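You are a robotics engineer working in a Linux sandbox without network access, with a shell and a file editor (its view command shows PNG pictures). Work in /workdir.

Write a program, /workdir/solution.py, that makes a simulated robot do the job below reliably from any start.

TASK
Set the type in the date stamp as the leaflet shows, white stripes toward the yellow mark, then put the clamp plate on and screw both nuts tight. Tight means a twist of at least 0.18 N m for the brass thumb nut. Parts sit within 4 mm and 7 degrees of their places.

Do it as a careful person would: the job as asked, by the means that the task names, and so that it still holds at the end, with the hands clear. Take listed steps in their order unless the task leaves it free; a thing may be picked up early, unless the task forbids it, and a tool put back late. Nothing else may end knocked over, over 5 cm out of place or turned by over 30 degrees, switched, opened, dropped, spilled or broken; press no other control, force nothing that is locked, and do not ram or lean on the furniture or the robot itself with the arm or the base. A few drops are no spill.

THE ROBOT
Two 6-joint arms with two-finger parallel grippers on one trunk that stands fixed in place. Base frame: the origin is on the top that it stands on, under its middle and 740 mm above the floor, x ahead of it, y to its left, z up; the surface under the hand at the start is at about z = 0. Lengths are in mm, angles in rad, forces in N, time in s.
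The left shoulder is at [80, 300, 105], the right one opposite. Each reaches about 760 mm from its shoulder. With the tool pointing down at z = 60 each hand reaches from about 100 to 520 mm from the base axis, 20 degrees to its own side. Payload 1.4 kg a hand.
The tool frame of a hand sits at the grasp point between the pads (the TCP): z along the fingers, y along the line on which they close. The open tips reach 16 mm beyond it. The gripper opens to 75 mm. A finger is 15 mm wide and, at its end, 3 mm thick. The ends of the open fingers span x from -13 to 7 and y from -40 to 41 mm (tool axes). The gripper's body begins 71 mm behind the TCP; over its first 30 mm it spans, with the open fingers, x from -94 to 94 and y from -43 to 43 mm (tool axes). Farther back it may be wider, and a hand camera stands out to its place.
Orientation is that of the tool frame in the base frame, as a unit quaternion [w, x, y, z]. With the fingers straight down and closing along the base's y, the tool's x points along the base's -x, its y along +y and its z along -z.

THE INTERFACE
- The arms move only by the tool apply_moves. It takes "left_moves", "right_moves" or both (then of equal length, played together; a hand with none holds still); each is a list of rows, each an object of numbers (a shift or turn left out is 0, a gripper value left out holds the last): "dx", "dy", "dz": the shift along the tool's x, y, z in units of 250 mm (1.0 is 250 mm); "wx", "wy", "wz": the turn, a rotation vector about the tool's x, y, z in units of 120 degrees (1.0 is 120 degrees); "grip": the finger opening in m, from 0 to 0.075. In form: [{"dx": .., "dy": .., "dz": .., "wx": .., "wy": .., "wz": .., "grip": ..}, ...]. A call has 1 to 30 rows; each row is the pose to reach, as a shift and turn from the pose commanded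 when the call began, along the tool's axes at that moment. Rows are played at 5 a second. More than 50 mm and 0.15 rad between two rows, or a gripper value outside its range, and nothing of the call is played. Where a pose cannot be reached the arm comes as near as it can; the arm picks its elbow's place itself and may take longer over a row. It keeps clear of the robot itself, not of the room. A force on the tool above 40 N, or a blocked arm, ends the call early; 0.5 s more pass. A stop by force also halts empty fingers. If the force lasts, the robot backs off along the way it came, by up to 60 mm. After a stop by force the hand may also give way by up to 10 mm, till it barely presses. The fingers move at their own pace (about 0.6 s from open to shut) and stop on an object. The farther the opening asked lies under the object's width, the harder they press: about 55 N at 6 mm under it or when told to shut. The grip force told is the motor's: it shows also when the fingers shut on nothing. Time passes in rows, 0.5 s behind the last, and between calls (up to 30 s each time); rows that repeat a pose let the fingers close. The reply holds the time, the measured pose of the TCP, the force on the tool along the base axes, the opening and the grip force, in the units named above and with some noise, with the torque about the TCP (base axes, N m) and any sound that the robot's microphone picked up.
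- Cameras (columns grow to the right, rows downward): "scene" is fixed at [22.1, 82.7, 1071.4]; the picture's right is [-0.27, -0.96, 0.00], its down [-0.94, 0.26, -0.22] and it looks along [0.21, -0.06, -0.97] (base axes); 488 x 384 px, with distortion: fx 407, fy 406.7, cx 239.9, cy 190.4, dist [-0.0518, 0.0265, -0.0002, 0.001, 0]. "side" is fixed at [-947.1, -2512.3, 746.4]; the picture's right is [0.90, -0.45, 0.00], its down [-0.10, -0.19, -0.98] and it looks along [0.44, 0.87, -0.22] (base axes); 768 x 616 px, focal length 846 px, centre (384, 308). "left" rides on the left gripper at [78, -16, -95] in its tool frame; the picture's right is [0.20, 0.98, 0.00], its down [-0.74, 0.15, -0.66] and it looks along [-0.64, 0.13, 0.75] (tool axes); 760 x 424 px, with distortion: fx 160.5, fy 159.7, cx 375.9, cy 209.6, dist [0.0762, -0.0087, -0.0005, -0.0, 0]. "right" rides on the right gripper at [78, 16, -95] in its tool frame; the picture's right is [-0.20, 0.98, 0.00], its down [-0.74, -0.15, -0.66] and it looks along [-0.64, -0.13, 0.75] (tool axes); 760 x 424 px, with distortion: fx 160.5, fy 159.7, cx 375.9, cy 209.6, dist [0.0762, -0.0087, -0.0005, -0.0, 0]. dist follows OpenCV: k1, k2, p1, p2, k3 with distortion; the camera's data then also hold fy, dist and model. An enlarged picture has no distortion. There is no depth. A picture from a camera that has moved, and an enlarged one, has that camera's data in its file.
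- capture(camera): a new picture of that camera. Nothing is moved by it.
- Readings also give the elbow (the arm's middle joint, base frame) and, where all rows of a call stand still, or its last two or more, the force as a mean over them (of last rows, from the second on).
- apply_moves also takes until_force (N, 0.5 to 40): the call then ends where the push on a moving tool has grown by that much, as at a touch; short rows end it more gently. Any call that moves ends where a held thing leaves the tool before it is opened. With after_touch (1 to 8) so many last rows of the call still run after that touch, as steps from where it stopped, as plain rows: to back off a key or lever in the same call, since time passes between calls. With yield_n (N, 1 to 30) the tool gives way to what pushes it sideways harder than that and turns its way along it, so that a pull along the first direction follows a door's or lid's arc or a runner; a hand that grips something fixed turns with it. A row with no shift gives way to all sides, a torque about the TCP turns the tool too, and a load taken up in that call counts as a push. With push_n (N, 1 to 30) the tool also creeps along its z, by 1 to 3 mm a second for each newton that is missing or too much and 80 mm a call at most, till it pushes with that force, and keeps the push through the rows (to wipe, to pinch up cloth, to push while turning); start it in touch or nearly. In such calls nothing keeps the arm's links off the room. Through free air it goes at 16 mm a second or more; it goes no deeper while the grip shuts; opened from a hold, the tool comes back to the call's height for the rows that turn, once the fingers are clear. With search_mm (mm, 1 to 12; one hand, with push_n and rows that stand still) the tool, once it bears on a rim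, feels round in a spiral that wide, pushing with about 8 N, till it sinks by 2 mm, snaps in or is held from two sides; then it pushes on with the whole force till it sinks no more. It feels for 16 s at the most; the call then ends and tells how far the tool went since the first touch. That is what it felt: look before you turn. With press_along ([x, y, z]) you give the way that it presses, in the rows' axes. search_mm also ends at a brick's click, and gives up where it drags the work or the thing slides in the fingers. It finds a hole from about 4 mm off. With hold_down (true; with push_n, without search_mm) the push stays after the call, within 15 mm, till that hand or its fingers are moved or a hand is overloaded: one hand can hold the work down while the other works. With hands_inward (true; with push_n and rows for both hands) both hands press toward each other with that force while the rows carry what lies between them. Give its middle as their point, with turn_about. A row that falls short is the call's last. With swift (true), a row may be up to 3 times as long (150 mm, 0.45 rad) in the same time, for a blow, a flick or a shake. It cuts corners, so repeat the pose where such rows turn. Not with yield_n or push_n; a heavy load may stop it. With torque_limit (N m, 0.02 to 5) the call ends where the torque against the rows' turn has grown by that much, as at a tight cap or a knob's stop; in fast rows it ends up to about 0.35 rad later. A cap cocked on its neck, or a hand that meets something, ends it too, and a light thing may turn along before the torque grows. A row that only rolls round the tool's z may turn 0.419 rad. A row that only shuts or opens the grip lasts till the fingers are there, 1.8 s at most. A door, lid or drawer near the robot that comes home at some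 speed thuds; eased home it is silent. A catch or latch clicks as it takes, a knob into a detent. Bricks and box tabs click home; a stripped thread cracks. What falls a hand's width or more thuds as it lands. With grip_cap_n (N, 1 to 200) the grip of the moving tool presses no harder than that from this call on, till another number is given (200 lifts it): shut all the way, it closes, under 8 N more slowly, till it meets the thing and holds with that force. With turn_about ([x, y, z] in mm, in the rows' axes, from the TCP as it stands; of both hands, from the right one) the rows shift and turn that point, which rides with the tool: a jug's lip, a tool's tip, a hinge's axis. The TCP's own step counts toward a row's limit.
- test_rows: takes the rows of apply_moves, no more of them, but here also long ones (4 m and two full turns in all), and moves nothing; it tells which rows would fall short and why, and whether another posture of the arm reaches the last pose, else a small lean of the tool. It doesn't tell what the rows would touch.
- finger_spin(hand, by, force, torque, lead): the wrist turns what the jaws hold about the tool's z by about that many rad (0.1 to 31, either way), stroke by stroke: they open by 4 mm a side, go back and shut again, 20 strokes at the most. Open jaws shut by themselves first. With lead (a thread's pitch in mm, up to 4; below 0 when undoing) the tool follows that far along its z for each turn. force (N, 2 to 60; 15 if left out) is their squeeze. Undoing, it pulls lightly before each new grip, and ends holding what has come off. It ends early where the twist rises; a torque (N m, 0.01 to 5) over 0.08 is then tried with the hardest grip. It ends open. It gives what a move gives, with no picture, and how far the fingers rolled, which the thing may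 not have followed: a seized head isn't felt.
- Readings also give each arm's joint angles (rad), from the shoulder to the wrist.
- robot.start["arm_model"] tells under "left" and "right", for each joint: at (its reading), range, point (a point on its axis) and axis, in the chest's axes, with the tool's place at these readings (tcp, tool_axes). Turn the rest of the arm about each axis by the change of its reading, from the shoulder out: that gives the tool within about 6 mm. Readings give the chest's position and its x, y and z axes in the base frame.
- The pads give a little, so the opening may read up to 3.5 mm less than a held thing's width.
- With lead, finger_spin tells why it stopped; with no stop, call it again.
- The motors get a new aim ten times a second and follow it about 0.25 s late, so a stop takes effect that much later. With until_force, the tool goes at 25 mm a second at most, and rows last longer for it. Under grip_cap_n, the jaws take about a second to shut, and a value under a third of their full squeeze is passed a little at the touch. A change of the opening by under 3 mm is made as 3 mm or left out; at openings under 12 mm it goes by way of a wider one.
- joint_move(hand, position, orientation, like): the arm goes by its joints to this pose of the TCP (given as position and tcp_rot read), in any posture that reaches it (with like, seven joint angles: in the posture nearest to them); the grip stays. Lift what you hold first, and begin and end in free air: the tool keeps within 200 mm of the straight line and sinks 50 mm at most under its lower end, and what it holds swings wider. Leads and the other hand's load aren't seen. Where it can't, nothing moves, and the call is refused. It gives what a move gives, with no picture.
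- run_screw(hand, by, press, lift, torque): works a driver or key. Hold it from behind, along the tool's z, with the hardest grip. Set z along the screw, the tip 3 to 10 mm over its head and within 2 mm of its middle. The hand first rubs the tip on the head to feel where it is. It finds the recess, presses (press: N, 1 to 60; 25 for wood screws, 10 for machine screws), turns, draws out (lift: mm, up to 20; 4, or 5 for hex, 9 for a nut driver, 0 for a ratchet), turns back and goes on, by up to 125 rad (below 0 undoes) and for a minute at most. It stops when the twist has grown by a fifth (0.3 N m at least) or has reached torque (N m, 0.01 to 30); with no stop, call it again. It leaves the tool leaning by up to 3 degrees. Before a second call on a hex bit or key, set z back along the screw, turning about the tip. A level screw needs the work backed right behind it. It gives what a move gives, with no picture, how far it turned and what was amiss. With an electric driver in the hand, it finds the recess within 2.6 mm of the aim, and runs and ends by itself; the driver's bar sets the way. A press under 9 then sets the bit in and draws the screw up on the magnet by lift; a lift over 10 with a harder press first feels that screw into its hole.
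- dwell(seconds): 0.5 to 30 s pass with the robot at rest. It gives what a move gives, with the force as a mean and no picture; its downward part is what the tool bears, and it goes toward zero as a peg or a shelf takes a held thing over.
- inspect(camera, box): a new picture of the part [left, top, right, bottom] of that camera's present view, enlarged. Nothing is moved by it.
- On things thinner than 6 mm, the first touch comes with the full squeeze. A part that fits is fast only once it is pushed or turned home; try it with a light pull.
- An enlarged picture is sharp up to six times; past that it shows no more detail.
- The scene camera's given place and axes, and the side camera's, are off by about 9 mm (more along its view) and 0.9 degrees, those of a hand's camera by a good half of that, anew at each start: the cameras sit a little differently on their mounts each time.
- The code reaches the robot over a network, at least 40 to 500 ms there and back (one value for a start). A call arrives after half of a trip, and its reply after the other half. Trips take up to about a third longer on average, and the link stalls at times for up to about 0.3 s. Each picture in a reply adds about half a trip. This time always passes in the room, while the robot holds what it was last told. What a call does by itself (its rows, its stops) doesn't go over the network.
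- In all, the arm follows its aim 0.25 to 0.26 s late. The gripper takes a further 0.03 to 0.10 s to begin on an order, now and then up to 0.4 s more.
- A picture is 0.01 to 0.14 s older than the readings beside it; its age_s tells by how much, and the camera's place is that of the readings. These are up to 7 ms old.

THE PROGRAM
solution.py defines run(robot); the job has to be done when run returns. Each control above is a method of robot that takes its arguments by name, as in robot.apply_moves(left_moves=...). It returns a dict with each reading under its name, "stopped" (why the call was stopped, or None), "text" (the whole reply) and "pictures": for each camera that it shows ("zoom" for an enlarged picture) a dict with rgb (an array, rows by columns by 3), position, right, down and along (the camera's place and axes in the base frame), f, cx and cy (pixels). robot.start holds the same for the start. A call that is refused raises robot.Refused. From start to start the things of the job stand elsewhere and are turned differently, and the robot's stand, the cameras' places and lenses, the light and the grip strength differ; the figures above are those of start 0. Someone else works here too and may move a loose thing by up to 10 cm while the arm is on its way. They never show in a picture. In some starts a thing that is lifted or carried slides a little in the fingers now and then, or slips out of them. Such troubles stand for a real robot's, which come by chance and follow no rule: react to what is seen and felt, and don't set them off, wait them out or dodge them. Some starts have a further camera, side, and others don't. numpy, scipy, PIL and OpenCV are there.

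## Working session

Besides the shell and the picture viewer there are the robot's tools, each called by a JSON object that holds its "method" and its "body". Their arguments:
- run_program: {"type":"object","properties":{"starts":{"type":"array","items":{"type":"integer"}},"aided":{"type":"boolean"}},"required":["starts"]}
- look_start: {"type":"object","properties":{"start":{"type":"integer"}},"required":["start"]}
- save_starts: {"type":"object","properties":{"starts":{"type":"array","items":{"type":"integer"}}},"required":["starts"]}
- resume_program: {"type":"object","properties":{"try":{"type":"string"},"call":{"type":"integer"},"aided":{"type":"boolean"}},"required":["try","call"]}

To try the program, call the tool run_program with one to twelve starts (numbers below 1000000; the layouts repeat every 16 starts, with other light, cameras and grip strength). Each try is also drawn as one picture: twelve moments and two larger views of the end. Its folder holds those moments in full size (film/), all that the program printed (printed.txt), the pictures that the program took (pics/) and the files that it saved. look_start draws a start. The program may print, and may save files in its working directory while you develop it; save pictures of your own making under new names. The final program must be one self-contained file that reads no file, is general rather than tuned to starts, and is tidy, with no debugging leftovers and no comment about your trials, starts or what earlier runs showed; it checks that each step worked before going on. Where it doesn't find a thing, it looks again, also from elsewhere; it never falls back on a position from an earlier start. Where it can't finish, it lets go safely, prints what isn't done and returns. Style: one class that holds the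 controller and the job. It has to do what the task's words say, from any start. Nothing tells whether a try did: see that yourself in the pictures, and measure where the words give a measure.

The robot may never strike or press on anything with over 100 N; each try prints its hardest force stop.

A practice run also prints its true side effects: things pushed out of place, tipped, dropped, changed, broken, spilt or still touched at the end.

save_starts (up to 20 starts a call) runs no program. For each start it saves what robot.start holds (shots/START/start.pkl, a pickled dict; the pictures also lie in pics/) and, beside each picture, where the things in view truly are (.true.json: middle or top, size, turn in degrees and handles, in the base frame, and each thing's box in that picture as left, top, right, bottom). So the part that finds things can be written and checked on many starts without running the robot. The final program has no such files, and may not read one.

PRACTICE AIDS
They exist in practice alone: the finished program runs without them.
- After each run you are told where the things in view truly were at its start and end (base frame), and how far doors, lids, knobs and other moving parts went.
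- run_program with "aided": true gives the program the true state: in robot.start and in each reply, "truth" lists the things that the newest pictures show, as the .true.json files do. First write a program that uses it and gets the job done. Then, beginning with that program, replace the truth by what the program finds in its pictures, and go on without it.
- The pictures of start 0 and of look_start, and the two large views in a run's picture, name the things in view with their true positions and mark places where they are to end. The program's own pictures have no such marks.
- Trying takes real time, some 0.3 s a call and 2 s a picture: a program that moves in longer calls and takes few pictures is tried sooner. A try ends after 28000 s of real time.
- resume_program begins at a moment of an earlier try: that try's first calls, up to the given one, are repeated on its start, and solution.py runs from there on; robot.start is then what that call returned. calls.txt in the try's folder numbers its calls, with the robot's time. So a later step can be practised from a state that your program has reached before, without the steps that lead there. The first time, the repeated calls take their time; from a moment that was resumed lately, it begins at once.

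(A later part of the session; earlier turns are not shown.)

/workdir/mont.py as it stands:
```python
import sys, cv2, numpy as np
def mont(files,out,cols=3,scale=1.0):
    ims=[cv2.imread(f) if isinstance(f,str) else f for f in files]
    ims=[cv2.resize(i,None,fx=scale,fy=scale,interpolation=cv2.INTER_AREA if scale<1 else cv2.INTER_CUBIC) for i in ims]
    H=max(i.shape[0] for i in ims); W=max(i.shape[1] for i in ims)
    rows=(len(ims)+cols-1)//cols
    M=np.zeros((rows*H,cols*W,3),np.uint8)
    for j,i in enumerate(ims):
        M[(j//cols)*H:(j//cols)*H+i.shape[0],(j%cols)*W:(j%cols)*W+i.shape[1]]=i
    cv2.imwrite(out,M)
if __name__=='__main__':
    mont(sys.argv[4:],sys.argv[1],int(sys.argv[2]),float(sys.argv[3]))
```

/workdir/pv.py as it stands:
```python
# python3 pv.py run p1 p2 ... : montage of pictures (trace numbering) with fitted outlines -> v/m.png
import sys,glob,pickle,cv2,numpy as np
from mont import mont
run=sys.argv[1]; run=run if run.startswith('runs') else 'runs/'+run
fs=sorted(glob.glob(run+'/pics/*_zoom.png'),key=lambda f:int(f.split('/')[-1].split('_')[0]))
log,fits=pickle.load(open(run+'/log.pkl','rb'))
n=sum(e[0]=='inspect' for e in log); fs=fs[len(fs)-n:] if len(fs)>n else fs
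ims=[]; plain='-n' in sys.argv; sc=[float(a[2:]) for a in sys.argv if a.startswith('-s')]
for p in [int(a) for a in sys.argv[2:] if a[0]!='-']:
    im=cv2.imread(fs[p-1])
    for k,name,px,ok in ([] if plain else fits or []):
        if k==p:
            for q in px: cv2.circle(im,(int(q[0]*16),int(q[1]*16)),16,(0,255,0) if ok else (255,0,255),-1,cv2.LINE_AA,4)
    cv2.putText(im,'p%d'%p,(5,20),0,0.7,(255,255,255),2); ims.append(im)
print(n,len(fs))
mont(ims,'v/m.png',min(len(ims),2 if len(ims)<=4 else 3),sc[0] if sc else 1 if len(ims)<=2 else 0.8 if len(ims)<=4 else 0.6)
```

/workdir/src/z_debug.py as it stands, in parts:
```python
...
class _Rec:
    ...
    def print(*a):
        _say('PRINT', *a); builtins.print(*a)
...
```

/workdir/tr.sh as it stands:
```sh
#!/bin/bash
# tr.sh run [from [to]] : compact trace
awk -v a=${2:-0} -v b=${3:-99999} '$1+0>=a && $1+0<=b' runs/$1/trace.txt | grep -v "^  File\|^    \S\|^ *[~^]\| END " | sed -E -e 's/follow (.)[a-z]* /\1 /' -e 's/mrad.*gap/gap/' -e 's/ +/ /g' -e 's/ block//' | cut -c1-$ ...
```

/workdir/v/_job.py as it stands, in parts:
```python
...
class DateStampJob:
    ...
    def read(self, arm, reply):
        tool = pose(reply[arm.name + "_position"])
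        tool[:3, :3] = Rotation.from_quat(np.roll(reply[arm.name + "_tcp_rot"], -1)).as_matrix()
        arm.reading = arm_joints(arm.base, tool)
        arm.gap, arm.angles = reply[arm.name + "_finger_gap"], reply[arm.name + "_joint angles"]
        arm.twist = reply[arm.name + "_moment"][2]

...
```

```bash
cd /workdir; W=130 ./tr.sh 036_start87 0 32 | grep -v " fit \|> disc\|> search" | head -36; echo; grep PRINT runs/033_start94/trace.txt runs/033_start95/trace.txt runs/033_start88/trace.txt runs/033_start87/trace.txt | cut -c14-130
```

```text
 0 p0 0.0 RESUMED /workdir/runs/033_start87/ck_415.pkl
 0 p0 0.0 INSTALL clamp plate call 415 offsets [array([-0.1, 0.3, -0.8, 0.4, 0.7, 4.5]), array([ 0.3, -0.2, 0.3, -0.3, -1.7, 7. ])
 0 p0 0.0 miss clamp plate [-0. 0.21 0.07 0. -0.03 0.01]
 0 p0 0.0 INSTALL nut 1 call 415 offsets [array([-0.1, 0.3, -0.8, 0.4, 0.7, 4.5]), array([ 0.3, -0.2, 0.3, -0.3, -1.7, 7. ])]
 0 p0 0.0 plan nut 1 None
 0 p0 0.0 > shove nut 1
 0 p0 0.0 > park right
 1 p0 424.4 r [ 271.5 -268.3 182.3] err [ 0. -0.2 2.7] gap 72.4 F [1.4, 1.2, 3.5] M -0.07
 2 p0 428.0 l [694.6 28.8 36.3] err [-1.9 0.4 2.6] gap 0.0 F [-9.4, 3.7, 1.7] M -0.02
 3 p1 428.0 identify brass [728. -8. 12.] nut 1 [726.5 -8.3 0.1 -0. -0. -0. ] 0
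 3 p1 428.0 look left nut 1 True [726.5 -8.3 0.1 -0. -0. -0. ] facing 0
 7 p1 431.4 settle left [ 0.7 -0.2 -0.5] [ 0.1 -0.2 0.1] lag [ 2. 17. 6. 12. -0. -6.]
 8 p1 432.6 l [722. 18.8 20.4] err [1.4 0.1 1.1] gap 0.0 F [-12.1, 4.3, 1.6] M -0.05
 9 p1 433.9 l [729.9 13.9 14.2] err [-0.4 -0.7 0.8] gap 0.0 F [-11.9, 4.1, 1.6] M 0.08
 10 p1 438.6 l [692.8 -82.8 18.2] err [ 2.7 -0.5 4.7] gap 0.0 F [-9.6, 6.3, 1.2] M -0.07
 11 p1 440.2 l [694. -84. 66.] err [ 1.2 -1.2 -2.2] gap 0.0 F [7.6, -3.8, -1.6] M -0.08
 16 p6 440.2 > park left 0
 17 p6 444.8 l [273.1 301.1 179.5] err [-0.7 1.1 -0.1] gap 0.0 F [3.5, -0.6, 1.7] M 0.09
 17 p6 444.8 > park right 0
 19 p8 444.8 identify brass [ 692. -101. 12.] nut 1 [ 692.5 -101.4 -0. 0. 0. -0. ] 0
 19 p8 444.8 plan nut 1 None
 19 p8 444.8 > shove nut 1
 20 p8 453.5 r [652.4 -77.4 46. ] err [-3.3 1.2 3.4] gap 0.0 F [-9.3, -5.4, -0.5] M 0.0
 21 p9 453.5 identify brass [ 688. -100. 12.] nut 1 [ 692.4 -101.4 0.1 -0. -0. -0. ] 0
 21 p9 453.5 look right nut 1 True [ 692.4 -101.4 0.1 -0. -0. -0. ] facing 0
 25 p9 456.8 settle right [-0.7 0.5 0.2] [ 0.1 -0. -0. ] lag [ 3. 14. 21. -6. -6. -7.]
 26 p9 458.1 r [679.1 -78.8 26.6] err [ 0.6 -0.2 3.2] gap 0.0 F [-8.7, -4.1, 0.1] M -0.08
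 27 p9 459.5 r [688.2 -78.4 20.7] err [0.4 0.1 5. ] gap 0.0 F [-8.2, -4.3, 0.9] M -0.09
 28 p9 462.1 r [ 687.6 -122.7 13.7] err [-0.1 0.9 -2. ] gap 0.0 F [6.6, 3.3, -0.8] M -0.08
 29 p9 463.7 r [ 689. -123.1 58.9] err [ 1.4 -0.4 -4.8] gap 0.0 F [5.2, 2.4, -2.3] M -0.04

t94/trace.txt: 223 p101  206.1 PRINT Trouble: a pose is out of the left arm's reach.
t94/trace.txt: 307 p120  318.0 PRINT Trouble: the blue month block doesn't go into its slot.
t94/trace.txt: 354 p131  374.6 PRINT Trouble: the blue year block doesn't go into its slot.
t94/trace.txt: 406 p148  432.9 PRINT Trouble: the clamp plate isn't where it was.
t94/trace.txt: 666 p205  917.6 PRINT The type is set and both nuts are tight.
t95/trace.txt: 157 p80   135.7 PRINT Trouble: the blue day block has been moved.
t95/trace.txt: 292 p122  292.4 PRINT Trouble: the clamp plate isn't in the fingers as it should be.
t95/trace.txt: 293 p122  293.2 PRINT Trouble: the left arm stopped short.
t95/trace.txt: 468 p159  594.8 PRINT Trouble: nut 2 didn't take the thread.
t95/trace.txt: 573 p177  805.4 PRINT The type is set and both nuts are tight.
t88/trace.txt: 245 p107  256.2 PRINT Trouble: the blue month block isn't where it was.
t88/trace.txt: 295 p128  299.4 PRINT Trouble: the blue year block wasn't gripped as planned.
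t88/trace.txt: 845 p254 1077.7 PRINT The type is set and both nuts are tight.
t87/trace.txt: 187 p84   174.3 PRINT Trouble: the red year block doesn't go into its slot.
t87/trace.txt: 617 p208  751.7 PRINT Giving up: the nut 1 isn't in its place.
t87/trace.txt: 619 p208  757.2 PRINT Not done: nut 1, nut 2.
```

```bash
cd /workdir; W=120 ./tr.sh 033_start94 219 224 | grep -v " fit "; echo; W=120 ./tr.sh 033_start94 286 307 | grep -v " fit \|settle"; echo; W=120 ./tr.sh 033_start94 331 354 | grep "miss\|holder"; echo;  W=160 ./tr.sh 033_start95 286 297; echo; W=120 ./tr.sh 033_start88 290 296 | grep -v " fit "
```

```text
 221 p101 204.4 settle left [-4.3 1.1 6.5] [-0.7 -0.1 -0.3] lag [-4. -3. 17. -6. -1. -8.]
 222 p101 205.3 grip left 0 12.9
 223 p101 206.1 l [643.2 224.3 48.6] err [0.3 1. 6. ] gap 12.9 F [-14.2, -1.9, -0.3] M 0.0
 223 p101 206.1 PRINT Trouble: a pose is out of the left arm's reach.
 223 p101 206.1 > recover left
 224 p101 207.5 l [635.5 224.5 72.2] err [ -9.4 0. -16.2] gap 12.9 F [-5.0, -0.7, -5.8] M -0.01
 224 p101 207.5 > recover right
 224 p101 207.5 plan blue day {'seated': np.False_, 'place': array([420., 340., 0., 0., 0., 120.])}
 224 p101 207.5 > set_down left

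 286 p116 282.9 l [ 94.3 -108.8 37.5] err [ 0.4 2.2 -2.2] gap 13.2 F [0.2, 1.2, -2.5] M -0.04
 287 p116 284.1 l [ 94.4 -111.2 72.8] err [ 0.5 -0.2 -0.8] gap 13.2 F [0.2, -2.6, -1.2] M -0.05
 288 p117 284.1 hold [ 5.1 0.2 32.5 179.7 0.3 1.8]
 288 p117 284.1 plan blue month {'seated': np.True_, 'place': array([-14.5, -15. , 20. , 0. , 0. , 0. ])}
 288 p117 284.1 > insert_block left
 290 p117 293.1 l [314.1 197.5 96.9] err [-1.6 -0.9 0.1] gap 12.9 F [1.1, -0.7, 3.3] M -0.02
 291 p118 293.1 holder left True [ 314.9 176.7 0.3 -0.2 0.3 -132.8]
 292 p119 293.1 hold [ 4.3 0.1 33.9 179.9 0.2 2.2]
 293 p119 294.6 l [314.1 199. 79. ] err [-1.8 -0.2 -1.3] gap 12.9 F [0.8, -1.5, 3.0] M 0.05
 293 p119 294.6 miss blue month [-5.53 -1.25 24.67 -0.11 -0.08 0.03]
 294 p119 295.9 l [311.3 193.9 66.4] err [ 0.1 -0.2 -0.9] gap 12.9 F [1.9, 1.1, 2.0] M -0.03
 295 p120 295.9 holder left True [ 314.8 176.6 0.3 -0.2 0.3 -132.8]
 300 p120 300.4 l [313.1 193. 63.9] err [ 2.1 -1.1 5.1] gap 12.9 F [3.8, -0.3, 7.7] M 0.0
 300 p120 300.4 miss blue month [-0.62 2.41 9.62 0.32 0.01 0. ]
 301 p120 301.4 l [311.3 193.7 66.3] err [-1.9 0.9 -0.6] gap 12.9 F [-4.7, 2.2, -0.8] M -0.02
 302 p120 306.0 l [312.1 194.8 64.3] err [1.1 0.8 5.5] gap 12.9 F [3.0, -0.7, 4.7] M 0.01
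 302 p120 306.0 miss blue month [-1.62 0.68 10.02 0.75 0.44 0.22]
 303 p120 307.0 l [311.4 195.5 64.9] err [-1.2 0.7 -2.4] gap 12.9 F [-4.2, 1.1, -2.4] M 0.07
 305 p120 312.1 l [312. 193.8 64.2] err [ 1. -0.2 5.4] gap 12.9 F [3.3, -1.6, 6.0] M 0.06
 305 p120 312.1 miss blue month [-0.58 1.26 9.87 0.73 0.08 0.12]
 307 p120 318.0 l [312.3 194.5 64.7] err [1.3 0.4 5.9] gap 12.9 F [3.2, -1.4, 4.1] M 0.06
 307 p120 318.0 miss blue month [-1.41 0.92 10.46 0.59 0.39 0.36]
 307 p120 318.0 PRINT Trouble: the blue month doesn't go into its slot.
 307 p120 318.0 > recover left

 337 p129 348.9 fit holder left sup 0.97 share 0.46 surp 0.6 [ 1.7 -1.1 -0.4 -0.1 -0.2 -0.2]
 337 p129 348.9 holder left True [ 314.5 176.1 0.3 -0.2 0.3 -132.8]
 339 p130 350.2 miss blue year [-7.7 0.58 25.33 -0.17 0.14 -0.1 ]
 341 p131 351.6 fit holder left sup 0.98 share 0.43 surp 0.4 [ 0.2 0.8 0.6 0.2 0. -0. ]
 341 p131 351.6 holder left True [ 314.5 176. 0.3 -0.2 0.3 -132.8]
 346 p131 356.3 miss blue year [-0.12 1.87 9.9 0.19 -0.1 -0.27]
 349 p131 362.4 miss blue year [-1.06 0.6 10.84 0.54 0.13 0.25]
 350 p131 366.4 miss blue year [ 0.73 1.62 10.63 0.71 -0.07 -0.26]
 354 p131 374.6 miss blue year [-0.2 0.77 10.83 0.53 0.14 0.35]

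 286 p121 286.4 fit clamp plate left sup 0.72 share 0.90 surp 0.5 [ 0.9 -0.8 -0. -0.1 0. 0.1]
 286 p121 286.4 look left clamp plate True [331.8 21.2 0.3 -0.2 -0.1 51.8] facing 0
 286 p121 286.4 settle left [-2. 0.1 1.5] [-0.1 -0.1 -0.3] lag [ -5. -11. -7. 7. 10. -6.]
 287 p121 287.7 l [331.2 19.8 27. ] err [-0.5 -1.5 0.2] gap 73.9 F [-0.1, -0.5, 2.5] M 0.04
 288 p121 288.7 l [331.4 21.3 17.9] err [-0.4 0. 0.1] gap 73.9 F [0.5, -1.1, 0.7] M 0.03
 288 p121 288.7 settle left [-0.2 -0.3 0.1] [-0.1 -0.1 -0.2] lag [ -3. -13. -4. 6. 9. -2.]
 289 p121 290.2 grip left 0 57.4
 290 p121 291.2 l [330.1 22.6 24.2] err [-1.7 1.4 -1.6] gap 57.4 F [-5.0, 3.4, -4.8] M 0.0
 291 p121 292.4 l [332.2 19.9 55. ] err [ 0.6 -1.4 -4.7] gap 58.1 F [-0.6, 0.8, -4.4] M -0.02
 292 p122 292.4 fit clamp plate left sup 0.10 share 0.85 surp 9.9 [ 0.4 1.5 1. 0.1 -3. -0.5]
 292 p122 292.4 fit clamp plate left sup 0.65 share 0.89 surp 60.3 [ -0.1 0.2 -33.1 -0.3 1.8 1. ]
 292 p122 292.4 PRINT Trouble: the clamp plate isn't in the fingers as it should be.
 292 p122 292.4 > recover left
 293 p122 293.2 REPLY apply_moves ['stopped in row 1 (left hand): the held thing left the tool; the commanded pose is now the measured one']
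 293 p122 293.2 PRINT Trouble: the left arm stopped short.
 293 p122 293.2 > recover left
 294 p122 294.4 l [333.4 19.2 91.3] err [ 0.6 -0.3 1.3] gap 0.0 F [-2.4, 1.4, -2.2] M -0.03
 295 p122 295.2 > recover right
 295 p122 295.2 > search
 295 p122 295.2 > discover scene
 297 p124 295.2 fit clamp plate scene sup 0.94 share 0.79 surp 4.0 [ 4.7 -3.9 2.8 -0.1 0.2 0.4]
 297 p124 295.2 plan clamp plate ('left', array([ 0. , 0. , 17.5, -180. , 0. , 0. ]), 58)
 297 p124 295.2 > pick clamp plate

 290 p128 294.3 l [573.5 448.8 39.9] err [-1.1 -0.7 1.4] gap 30.0 F [3.3, 2.4, 1.7] M -0.02
 291 p128 295.5 l [575.6 447.1 27.7] err [-2.3 -0.8 -2.6] gap 30.0 F [-4.8, -1.0, -0.7] M -0.06
 293 p128 297.2 settle left [-1.7 0.3 -3.1] [-0.2 -0.3 -0.1] lag [ 4. 14. 14. -8. -9. 8.]
 294 p128 298.2 grip left 0 16.6
 295 p128 299.4 grip left 30 29.6
 295 p128 299.4 PRINT Trouble: the blue year wasn't gripped as planned.
 295 p128 299.4 > recover left
 296 p128 300.5 grip left 35.6 35.6
```

```bash
cd /workdir; grep "INSTALL\|register" runs/033_start94/trace.txt | sed -E 's/array//g; s/ +/ /g' | cut -c1-150 | head -16; grep "END" runs/033_start94/trace.txt | sed -E 's/array//g; s/ +/ /g' | cut -c1-130; for r in 84 87 88 90 91 92 95; do grep " holder [lr]" runs/033_start$r/trace.txt | sed -n '3p;$p' | sed -E 's/ +/ /g' | tr '\n' ' '; echo $r; done;  python3 pv.py 033_start94 118 119 120 131 -s0.9
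```

```text
 54 p45 25.8 register left [([ 1.7, -0.4, 1.1, 4.4, 0. , 1. ])] [-6.3 6.1 11.7]
 59 p49 29.2 register left [([ 1.8, -0.1, 1.1, 4.2, 0. , 1.1])] [-6.4 5.8 11.9]
 67 p54 37.7 register right [([ 1.9, -0.4, -0.2, -0.3, -0.4, -2.5])] [ 3.9 -3.5 -1.9]
 75 p60 45.3 register right [([ 2. , 0.2, -0.4, -0.6, -0.5, -2.7])] [ 3.8 -3.7 -2.1]
 78 p62 50.4 INSTALL red day block call 78 offsets [([ 2.5, -0.2, 1.4, 3.9, 0.1, 1.1]), ([ 2.1, 0.3, -0.4, -0.7, -0.7, -2.7])]
 116 p74 90.2 INSTALL red month block call 116 offsets [([ 2.7, -0.2, 1. , 4. , 0.1, 0.6]), ([ 2.4, 0.2, -0.3, -0.6, -0.7, -2.8])]
 140 p82 115.8 INSTALL red year block call 140 offsets [([ 2.6, -0.3, 1. , 4. , 0.1, 0.3]), ([ 2.5, 0.1, -0.3, -0.6, -0.7, -2.8])]
 174 p90 155.1 INSTALL red word block call 174 offsets [([ 2.7, -0.4, 1.2, 4. , 0.1, 0.3]), ([ 2.5, 0.1, -0.2, -0.6, -0.7, -2.8])]
 207 p98 189.5 INSTALL blue day block call 207 offsets [([ 2.5, -0.4, 1.2, 4. , 0.2, 0.1]), ([ 2.6, 0. , -0.2, -0.6, -0.7, -2.9])]
 258 p110 244.4 INSTALL blue month block call 258 offsets [([ 2.4, -0.3, 1.2, 4. , 0.2, 0.3]), ([ 2.5, -0.1, -0.1, -0.6, -0.7, -2.8])]
 325 p125 334.8 INSTALL blue year block call 325 offsets [([ 2.5, -0.3, 1.2, 4. , 0.2, 0.3]), ([ 2.5, 0. , -0.3, -0.6, -0.6, -2.8])]
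 368 p136 385.2 INSTALL blue word block call 368 offsets [([ 2.5, -0.2, 1.2, 4.1, 0.1, 0.2]), ([ 2.5, 0. , -0.3, -0.5, -0.7, -2.8])]
 400 p146 422.1 INSTALL clamp plate call 400 offsets [([ 2.5, -0.2, 1.2, 4. , 0.1, 0.2]), ([ 2.4, 0. , -0.3, -0.6, -0.6, -2.9])]
 443 p162 471.4 INSTALL nut 1 call 443 offsets [([ 2.5, -0.1, 1.2, 4. , 0.2, 0.2]), ([ 2.4, 0. , -0.2, -0.6, -0.6, -2.9])]
 555 p184 699.1 INSTALL nut 2 call 555 offsets [([ 2.5, -0.1, 1.1, 4.1, 0.1, 0.2]), ([ 2.4, 0. , -0.3, -0.6, -0.6, -2.9])]
 666 p205 917.6 END [('holder', True, None, ([ 314.6, 176. , 0.2, -0.3, 0.2, -132. ])), ('red day block', True, 'holder', ([ 320. 
 74 p54 87.1 holder left True [ 302.6 201.2 0.2 -0.1 0.1 -140.8]  515 p170 966.1 holder left True [ 299.9 202.1 -0.1 -0.3 0.2 -141.2] 84
 67 p53 40.5 fit holder right sup 1.00 share 0.93 surp 2.5 [ 0.4 -0.4 0.6 -0.3 0. 0. ]  415 p150 417.0 holder right True [ 385.7 -29.6 0.2 0.1 0.2 -177.6] 87
 100 p61 100.7 fit holder left sup 0.95 share 0.62 surp 1.4 [ 3.4 -0.5 -1.6 -0.2 -0.6 -0.2]  843 p253 1075.5 holder left True [ 254.9 227.5 0.4 -0.1 0.7 -176.6] 88
 61 p42 51.9 holder left True [268.8 224.6 0.2 -0.2 -0.1 50.7]  521 p156 777.1 holder left True [268.4 225.9 0.2 -0.1 0. 50.2] 90
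 92 p58 70.9 holder left True [326.5 156.7 0.4 -0.1 0. -92.5]  566 p176 793.2 holder left True [328. 159.6 0.3 -0.2 0.1 -92.3] 91
 91 p66 66.5 fit holder right sup 0.78 share 0.69 surp 2.4 [-1.6 -1.8 1.5 -0.4 0.4 0.3]  419 p167 460.0 holder right True [ 114.8 -146.8 0.3 -0. -0.3 169.6] 92
 58 p47 31.8 fit holder right sup 0.77 share 1.00 surp 2.4 [ 0.4 -0.5 1.4 0.1 0.4 0.1]  570 p176 801.0 holder left True [299.4 293.6 0.2 0.1 0.3 -66.1] 95
205 205
```

View /workdir/v/m.png

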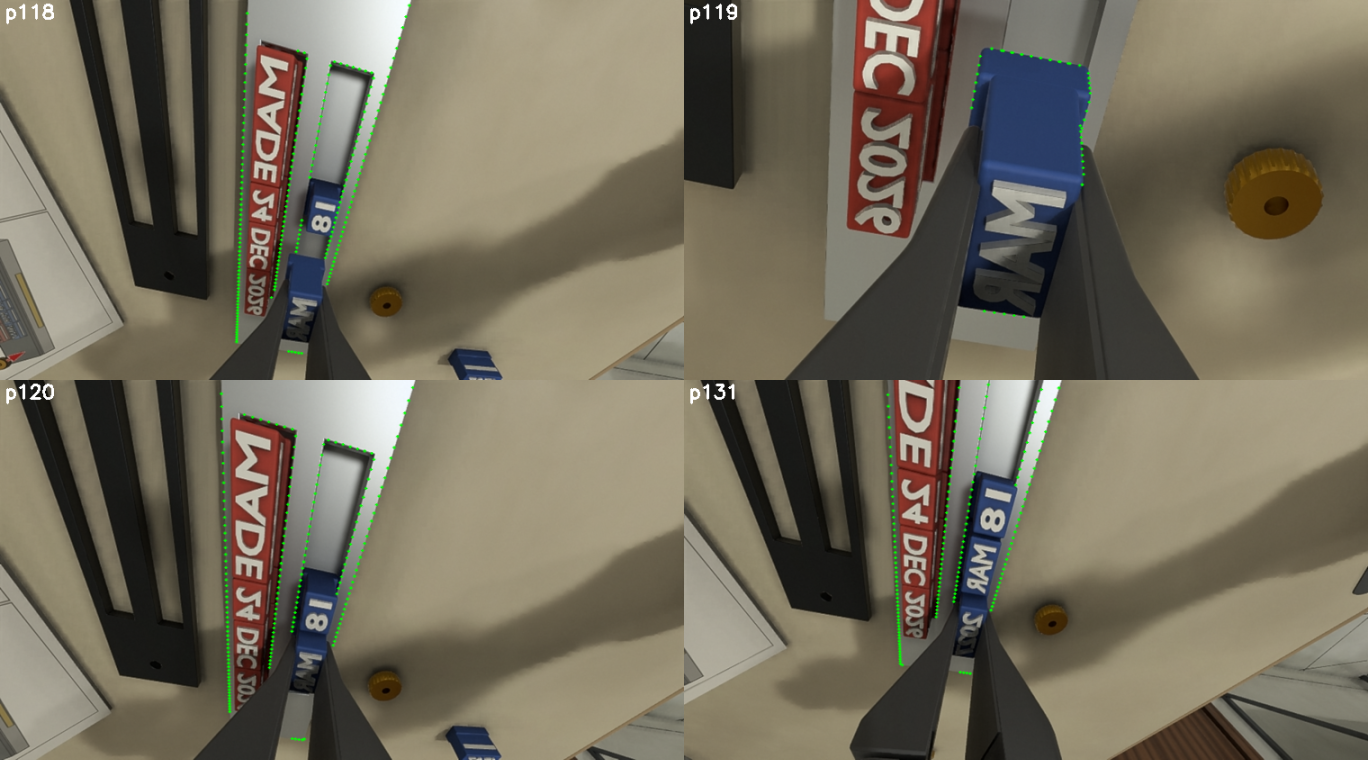

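```bash
cd /workdir; cat > t36.py <<'EOF'
import glob,re,sys,numpy as np
np.set_printoptions(precision=2,suppress=True,linewidth=170)
def vec(l,k=-1): return np.array(re.findall(r'\[([^\]]*)\]',l)[k].replace(',',' ').split(),float)
for kind in ('insert_block','fit_plate','start_nut'):
  rows=[]
  for f in sorted(sum((glob.glob('runs/%s_*/trace.txt'%a) for a in sys.argv[1:]),[])):
    L=open(f).read().split('\n')
    for i,l in enumerate(L):
        if '> '+kind in l:
            ms=[];st=None;ok=None
            for m in L[i+1:]:
                if 'PRINT' in m: ok=False; break
                if ' grip ' in m: ok=True; break
                if ' settle ' in m and st is None: st=vec(m,0)
                elif ' miss ' in m and st is not None: ms.append(vec(m))
            if ms: rows.append((f[9:16],int(l.split()[0]),st,np.array(ms),ok))
  n0={'insert_block':2,'fit_plate':3,'start_nut':1}[kind]
  first=np.array([r[3][0] for r in rows]); clean=np.array([len(r[3])==n0 and r[4] for r in rows]); ok=np.array([r[4] for r in rows])
  print(kind,len(rows),'clean',clean.sum(),'rubbed',(ok&~clean).sum(),'failed',(~ok).sum(),'| rms after settle',np.sqrt(np.mean([r[2]**2 for r in rows],0)),'rms first',np.sqrt((first[:,:2]**2).mean(0)))
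  for r in rows:
    if len(r[3])>n0 or not r[4]: print('  ',r[0],r[1],r[4],'settle',r[2][:2],' '.join(str(m[:3].round(1)) for m in r[3][:4]))
EOF
python3 t36.py 032 033 036 037 | sed -E 's/ +/ /g; s/\[ /[/g'
```

```text
insert_block 132 clean 112 rubbed 16 failed 4 | rms after settle [0.56 0.51 0.69] rms first [0.74 0.68]
 start64 243 True settle [0.2 0.1] [-0.1 -1.3 8. ] [-0.8 0.5 1.8] [-0.7 -0.2 -1. ]
 start64 320 True settle [-1. 2.2] [0.1 2.1 9. ] [-0.3 0. 4.5] [-0. 0.6 0.2]
 start69 295 True settle [-1. 0.] [0.5 -0. 8.5] [-0.7 -0.7 7. ] [0.9 -1. 6.1] [-0.4 -0.7 -0.9]
 start69 341 True settle [-0. -0.3] [0.9 -0. 9. ] [0.1 -0.2 5.4] [0.7 -0.6 -0.6]
 start70 391 False settle [-0.2 0.4] [0.7 0.9 9. ] [1. 3.7 9.2] [-0.1 3.9 8.9] [-0.4 5. 9.2]
 start73 101 True settle [-0.3 0.3] [-0.5 0.8 8.4] [-0.4 -1. 5. ] [0.2 -0.2 -1.1]
 start73 219 True settle [-1.8 -0.1] [0.1 -0.2 7.7] [-0.5 0.7 3.8] [0.4 -0.2 -1.1]
 start73 262 True settle [-0.1 -1.3] [-3. -0.5 8.7] [-3.1 -0.3 8.2] [-1.3 0.6 4.9] [-1.2 0.1 -1.2]
 start84 184 True settle [0.4 0.3] [0.6 -1.4 9.4] [-0.7 0.9 4.4] [-0.6 0.8 -0.5]
 start87 84 True settle [-0.3 0.1] [-1.7 -1.7 8.2] [-0.3 0.2 1.3] [-0.7 0.6 -0.4]
 start87 162 False settle [-1.1 -0.3] [0.4 -1.3 8.5] [-0.9 -2.2 8.8] [-1.9 -2.4 8.7] [-1.7 -4.9 8.9]
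 start87 300 True settle [1.2 -0.2] [-0.5 0.9 8.1] [1.7 -0.7 4.7] [0.6 -0.4 -0.1]
 start90 59 True settle [0.1 0.5] [0.6 -1.8 9.5] [0.1 0.5 4.2] [0.7 0.7 -0.2]
 start90 143 True settle [-0.1 -0.3] [-0.8 -1.6 9. ] [2.2 1.2 5.4] [0.8 0.9 -0.7]
 start92 89 True settle [0.1 0.6] [0.3 -1.7 9.5] [0.8 -1.6 9.7] [1.7 -0.5 5.2] [1.5 0.7 -0. ]
 start94 150 True settle [-0.1 1. ] [-1.2 0. 8.2] [-1. 1.3 8.9] [2.7 -1.3 5.4] [0.4 -1.1 -0.8]
 start94 185 True settle [-0.2 0.8] [1. 1.6 9.1] [-0.5 -1.7 5.4] [-0.2 0. 0. ]
 start94 288 False settle [0.2 0.3] [-0.6 2.4 9.6] [-1.6 0.7 10. ] [-0.6 1.3 9.9] [-1.4 0.9 10.5]
 start94 308 True settle [0.1 0.5] [0.2 -0.4 7. ] [-0.3 -0.4 2.1] [-0.1 -0.3 -0.9]
 start94 335 False settle [0.5 0.5] [-0.1 1.9 9.9] [-1.1 0.6 10.8] [0.7 1.6 10.6] [-0.2 0.8 10.8]
fit_plate 16 clean 15 rubbed 1 failed 0 | rms after settle [0.83 0.94 1.15] rms first [1.25 1.01]
 start91 323 True settle [1.4 1. ] [-4.1 0.8 21. ] [-0.5 -1. 17.2] [-0.1 0.3 10.4] [0.3 0.6 0.2]
start_nut 37 clean 24 rubbed 5 failed 8 | rms after settle [0.53 0.62 0.93] rms first [0.9 0.63]
 start64 517 True settle [-0.6 -0. ] [0. -0.3 7.3] [-0.8 1.6 5.7]
 start68 368 False settle [0.1 -0.3] [1.2 -0.4 4.7]
 start68 382 False settle [0.3 -0.2] [0.3 -0.9 5.7]
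 start70 463 False settle [0.1 0.2] [1.1 -0.1 9.1] [-2.8 -0.7 9.1] [-2.1 -1.5 9.1]
 start70 597 True settle [0.1 0.3] [-0.1 -0.3 7.3] [0.4 -0.5 5.1]
 start91 463 True settle [-1.1 0.7] [0.8 0.1 7.5] [0.6 0.5 7.8] [-0.2 1. 7.8]
 start92 336 False settle [-0.2 0.1] [0.2 1.3 8.9] [-1.5 0.1 9.5] [-2. -2.6 9.2]
 start92 350 False settle [-0.2 -0.5] [-0.6 -0.2 9.6] [-2.1 -2.4 9.7] [-2.1 -0.5 9.7]
 start92 379 False settle [0.3 -0.3] [0.5 0.4 9.1] [-0.8 0.1 9.4] [-1. -2.6 9.6]
 start92 402 False settle [-0.1 -0.4] [0.1 1. 9.8] [-0.6 -0.6 9.7] [-1.7 -0.4 10.1]
 start95 451 False settle [0.2 -0.6] [-0.1 -0.8 9.1] [-0. 0.7 9.5] [0.8 0. 9.2]
 start87 194 True settle [-0.6 -1.7] [2. 0.2 9.3] [-0.3 0.3 5.8]
 start92 119 True settle [-2.1 1.7] [0.9 -0.4 8.1] [1.7 1.1 5. ]
```

```bash
cd /workdir; ls; wc -l src/*.py; cat build.py
```

```text
__pycache__
build.py
d1.txt
d2.txt
d3.txt
dev.py
dry.py
dry2.py
dryall.sh
e1.py
e2.py
e3.py
ev.py
hooks
kin1.py
lagdata.py
lay.py
m1.py
m2.py
m3.py
mont.py
off.py
pics
pv.py
rep.py
replay.py
rf.py
runs
shots
sn.py
snap
solution.py
src
start0
t1.py
t10.py
t11.py
t12.py
t13.py
t14.py
t15.py
t16.py
t17.py
t18.py
t19.py
t2.py
t20.py
t21.py
t22.py
t23.py
t24.py
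t25.py
t26.py
t27.py
t28.py
t29.py
t3.py
t30.py
t31.py
t32.py
t33.py
t34.py
t35.py
t36.py
t4.py
t5.py
t6.py
t7.py
t8.py
t9.py
tb.sh
tips.py
tr.sh
v
   348 src/a_math.py
   661 src/b_see.py
   386 src/c_move.py
   552 src/d_job.py
   111 src/z_debug.py
  2058 total
import sys,glob
# python3 build.py [final | debug [resume.pkl] [hook.py]]
src=''.join(open(f).read() for f in sorted(glob.glob('/workdir/src/[a-y]_*.py')))
if sys.argv[1:2]!=['final']:
    res=[a for a in sys.argv[1:] if a.endswith('.pkl')]; hook=[a for a in sys.argv[1:] if a.endswith('.py')]
    src+=open('/workdir/src/z_debug.py').read()+'\n\n_RESUME = %r\n'%['/workdir/'+r for r in res]
    src+=open(hook[0]).read() if hook else 'def _HOOK(job): job.run()\n'
compile(src,'solution.py','exec'); open('/workdir/solution.py','w').write(src); print(len(src.split('\n')),'lines')
```

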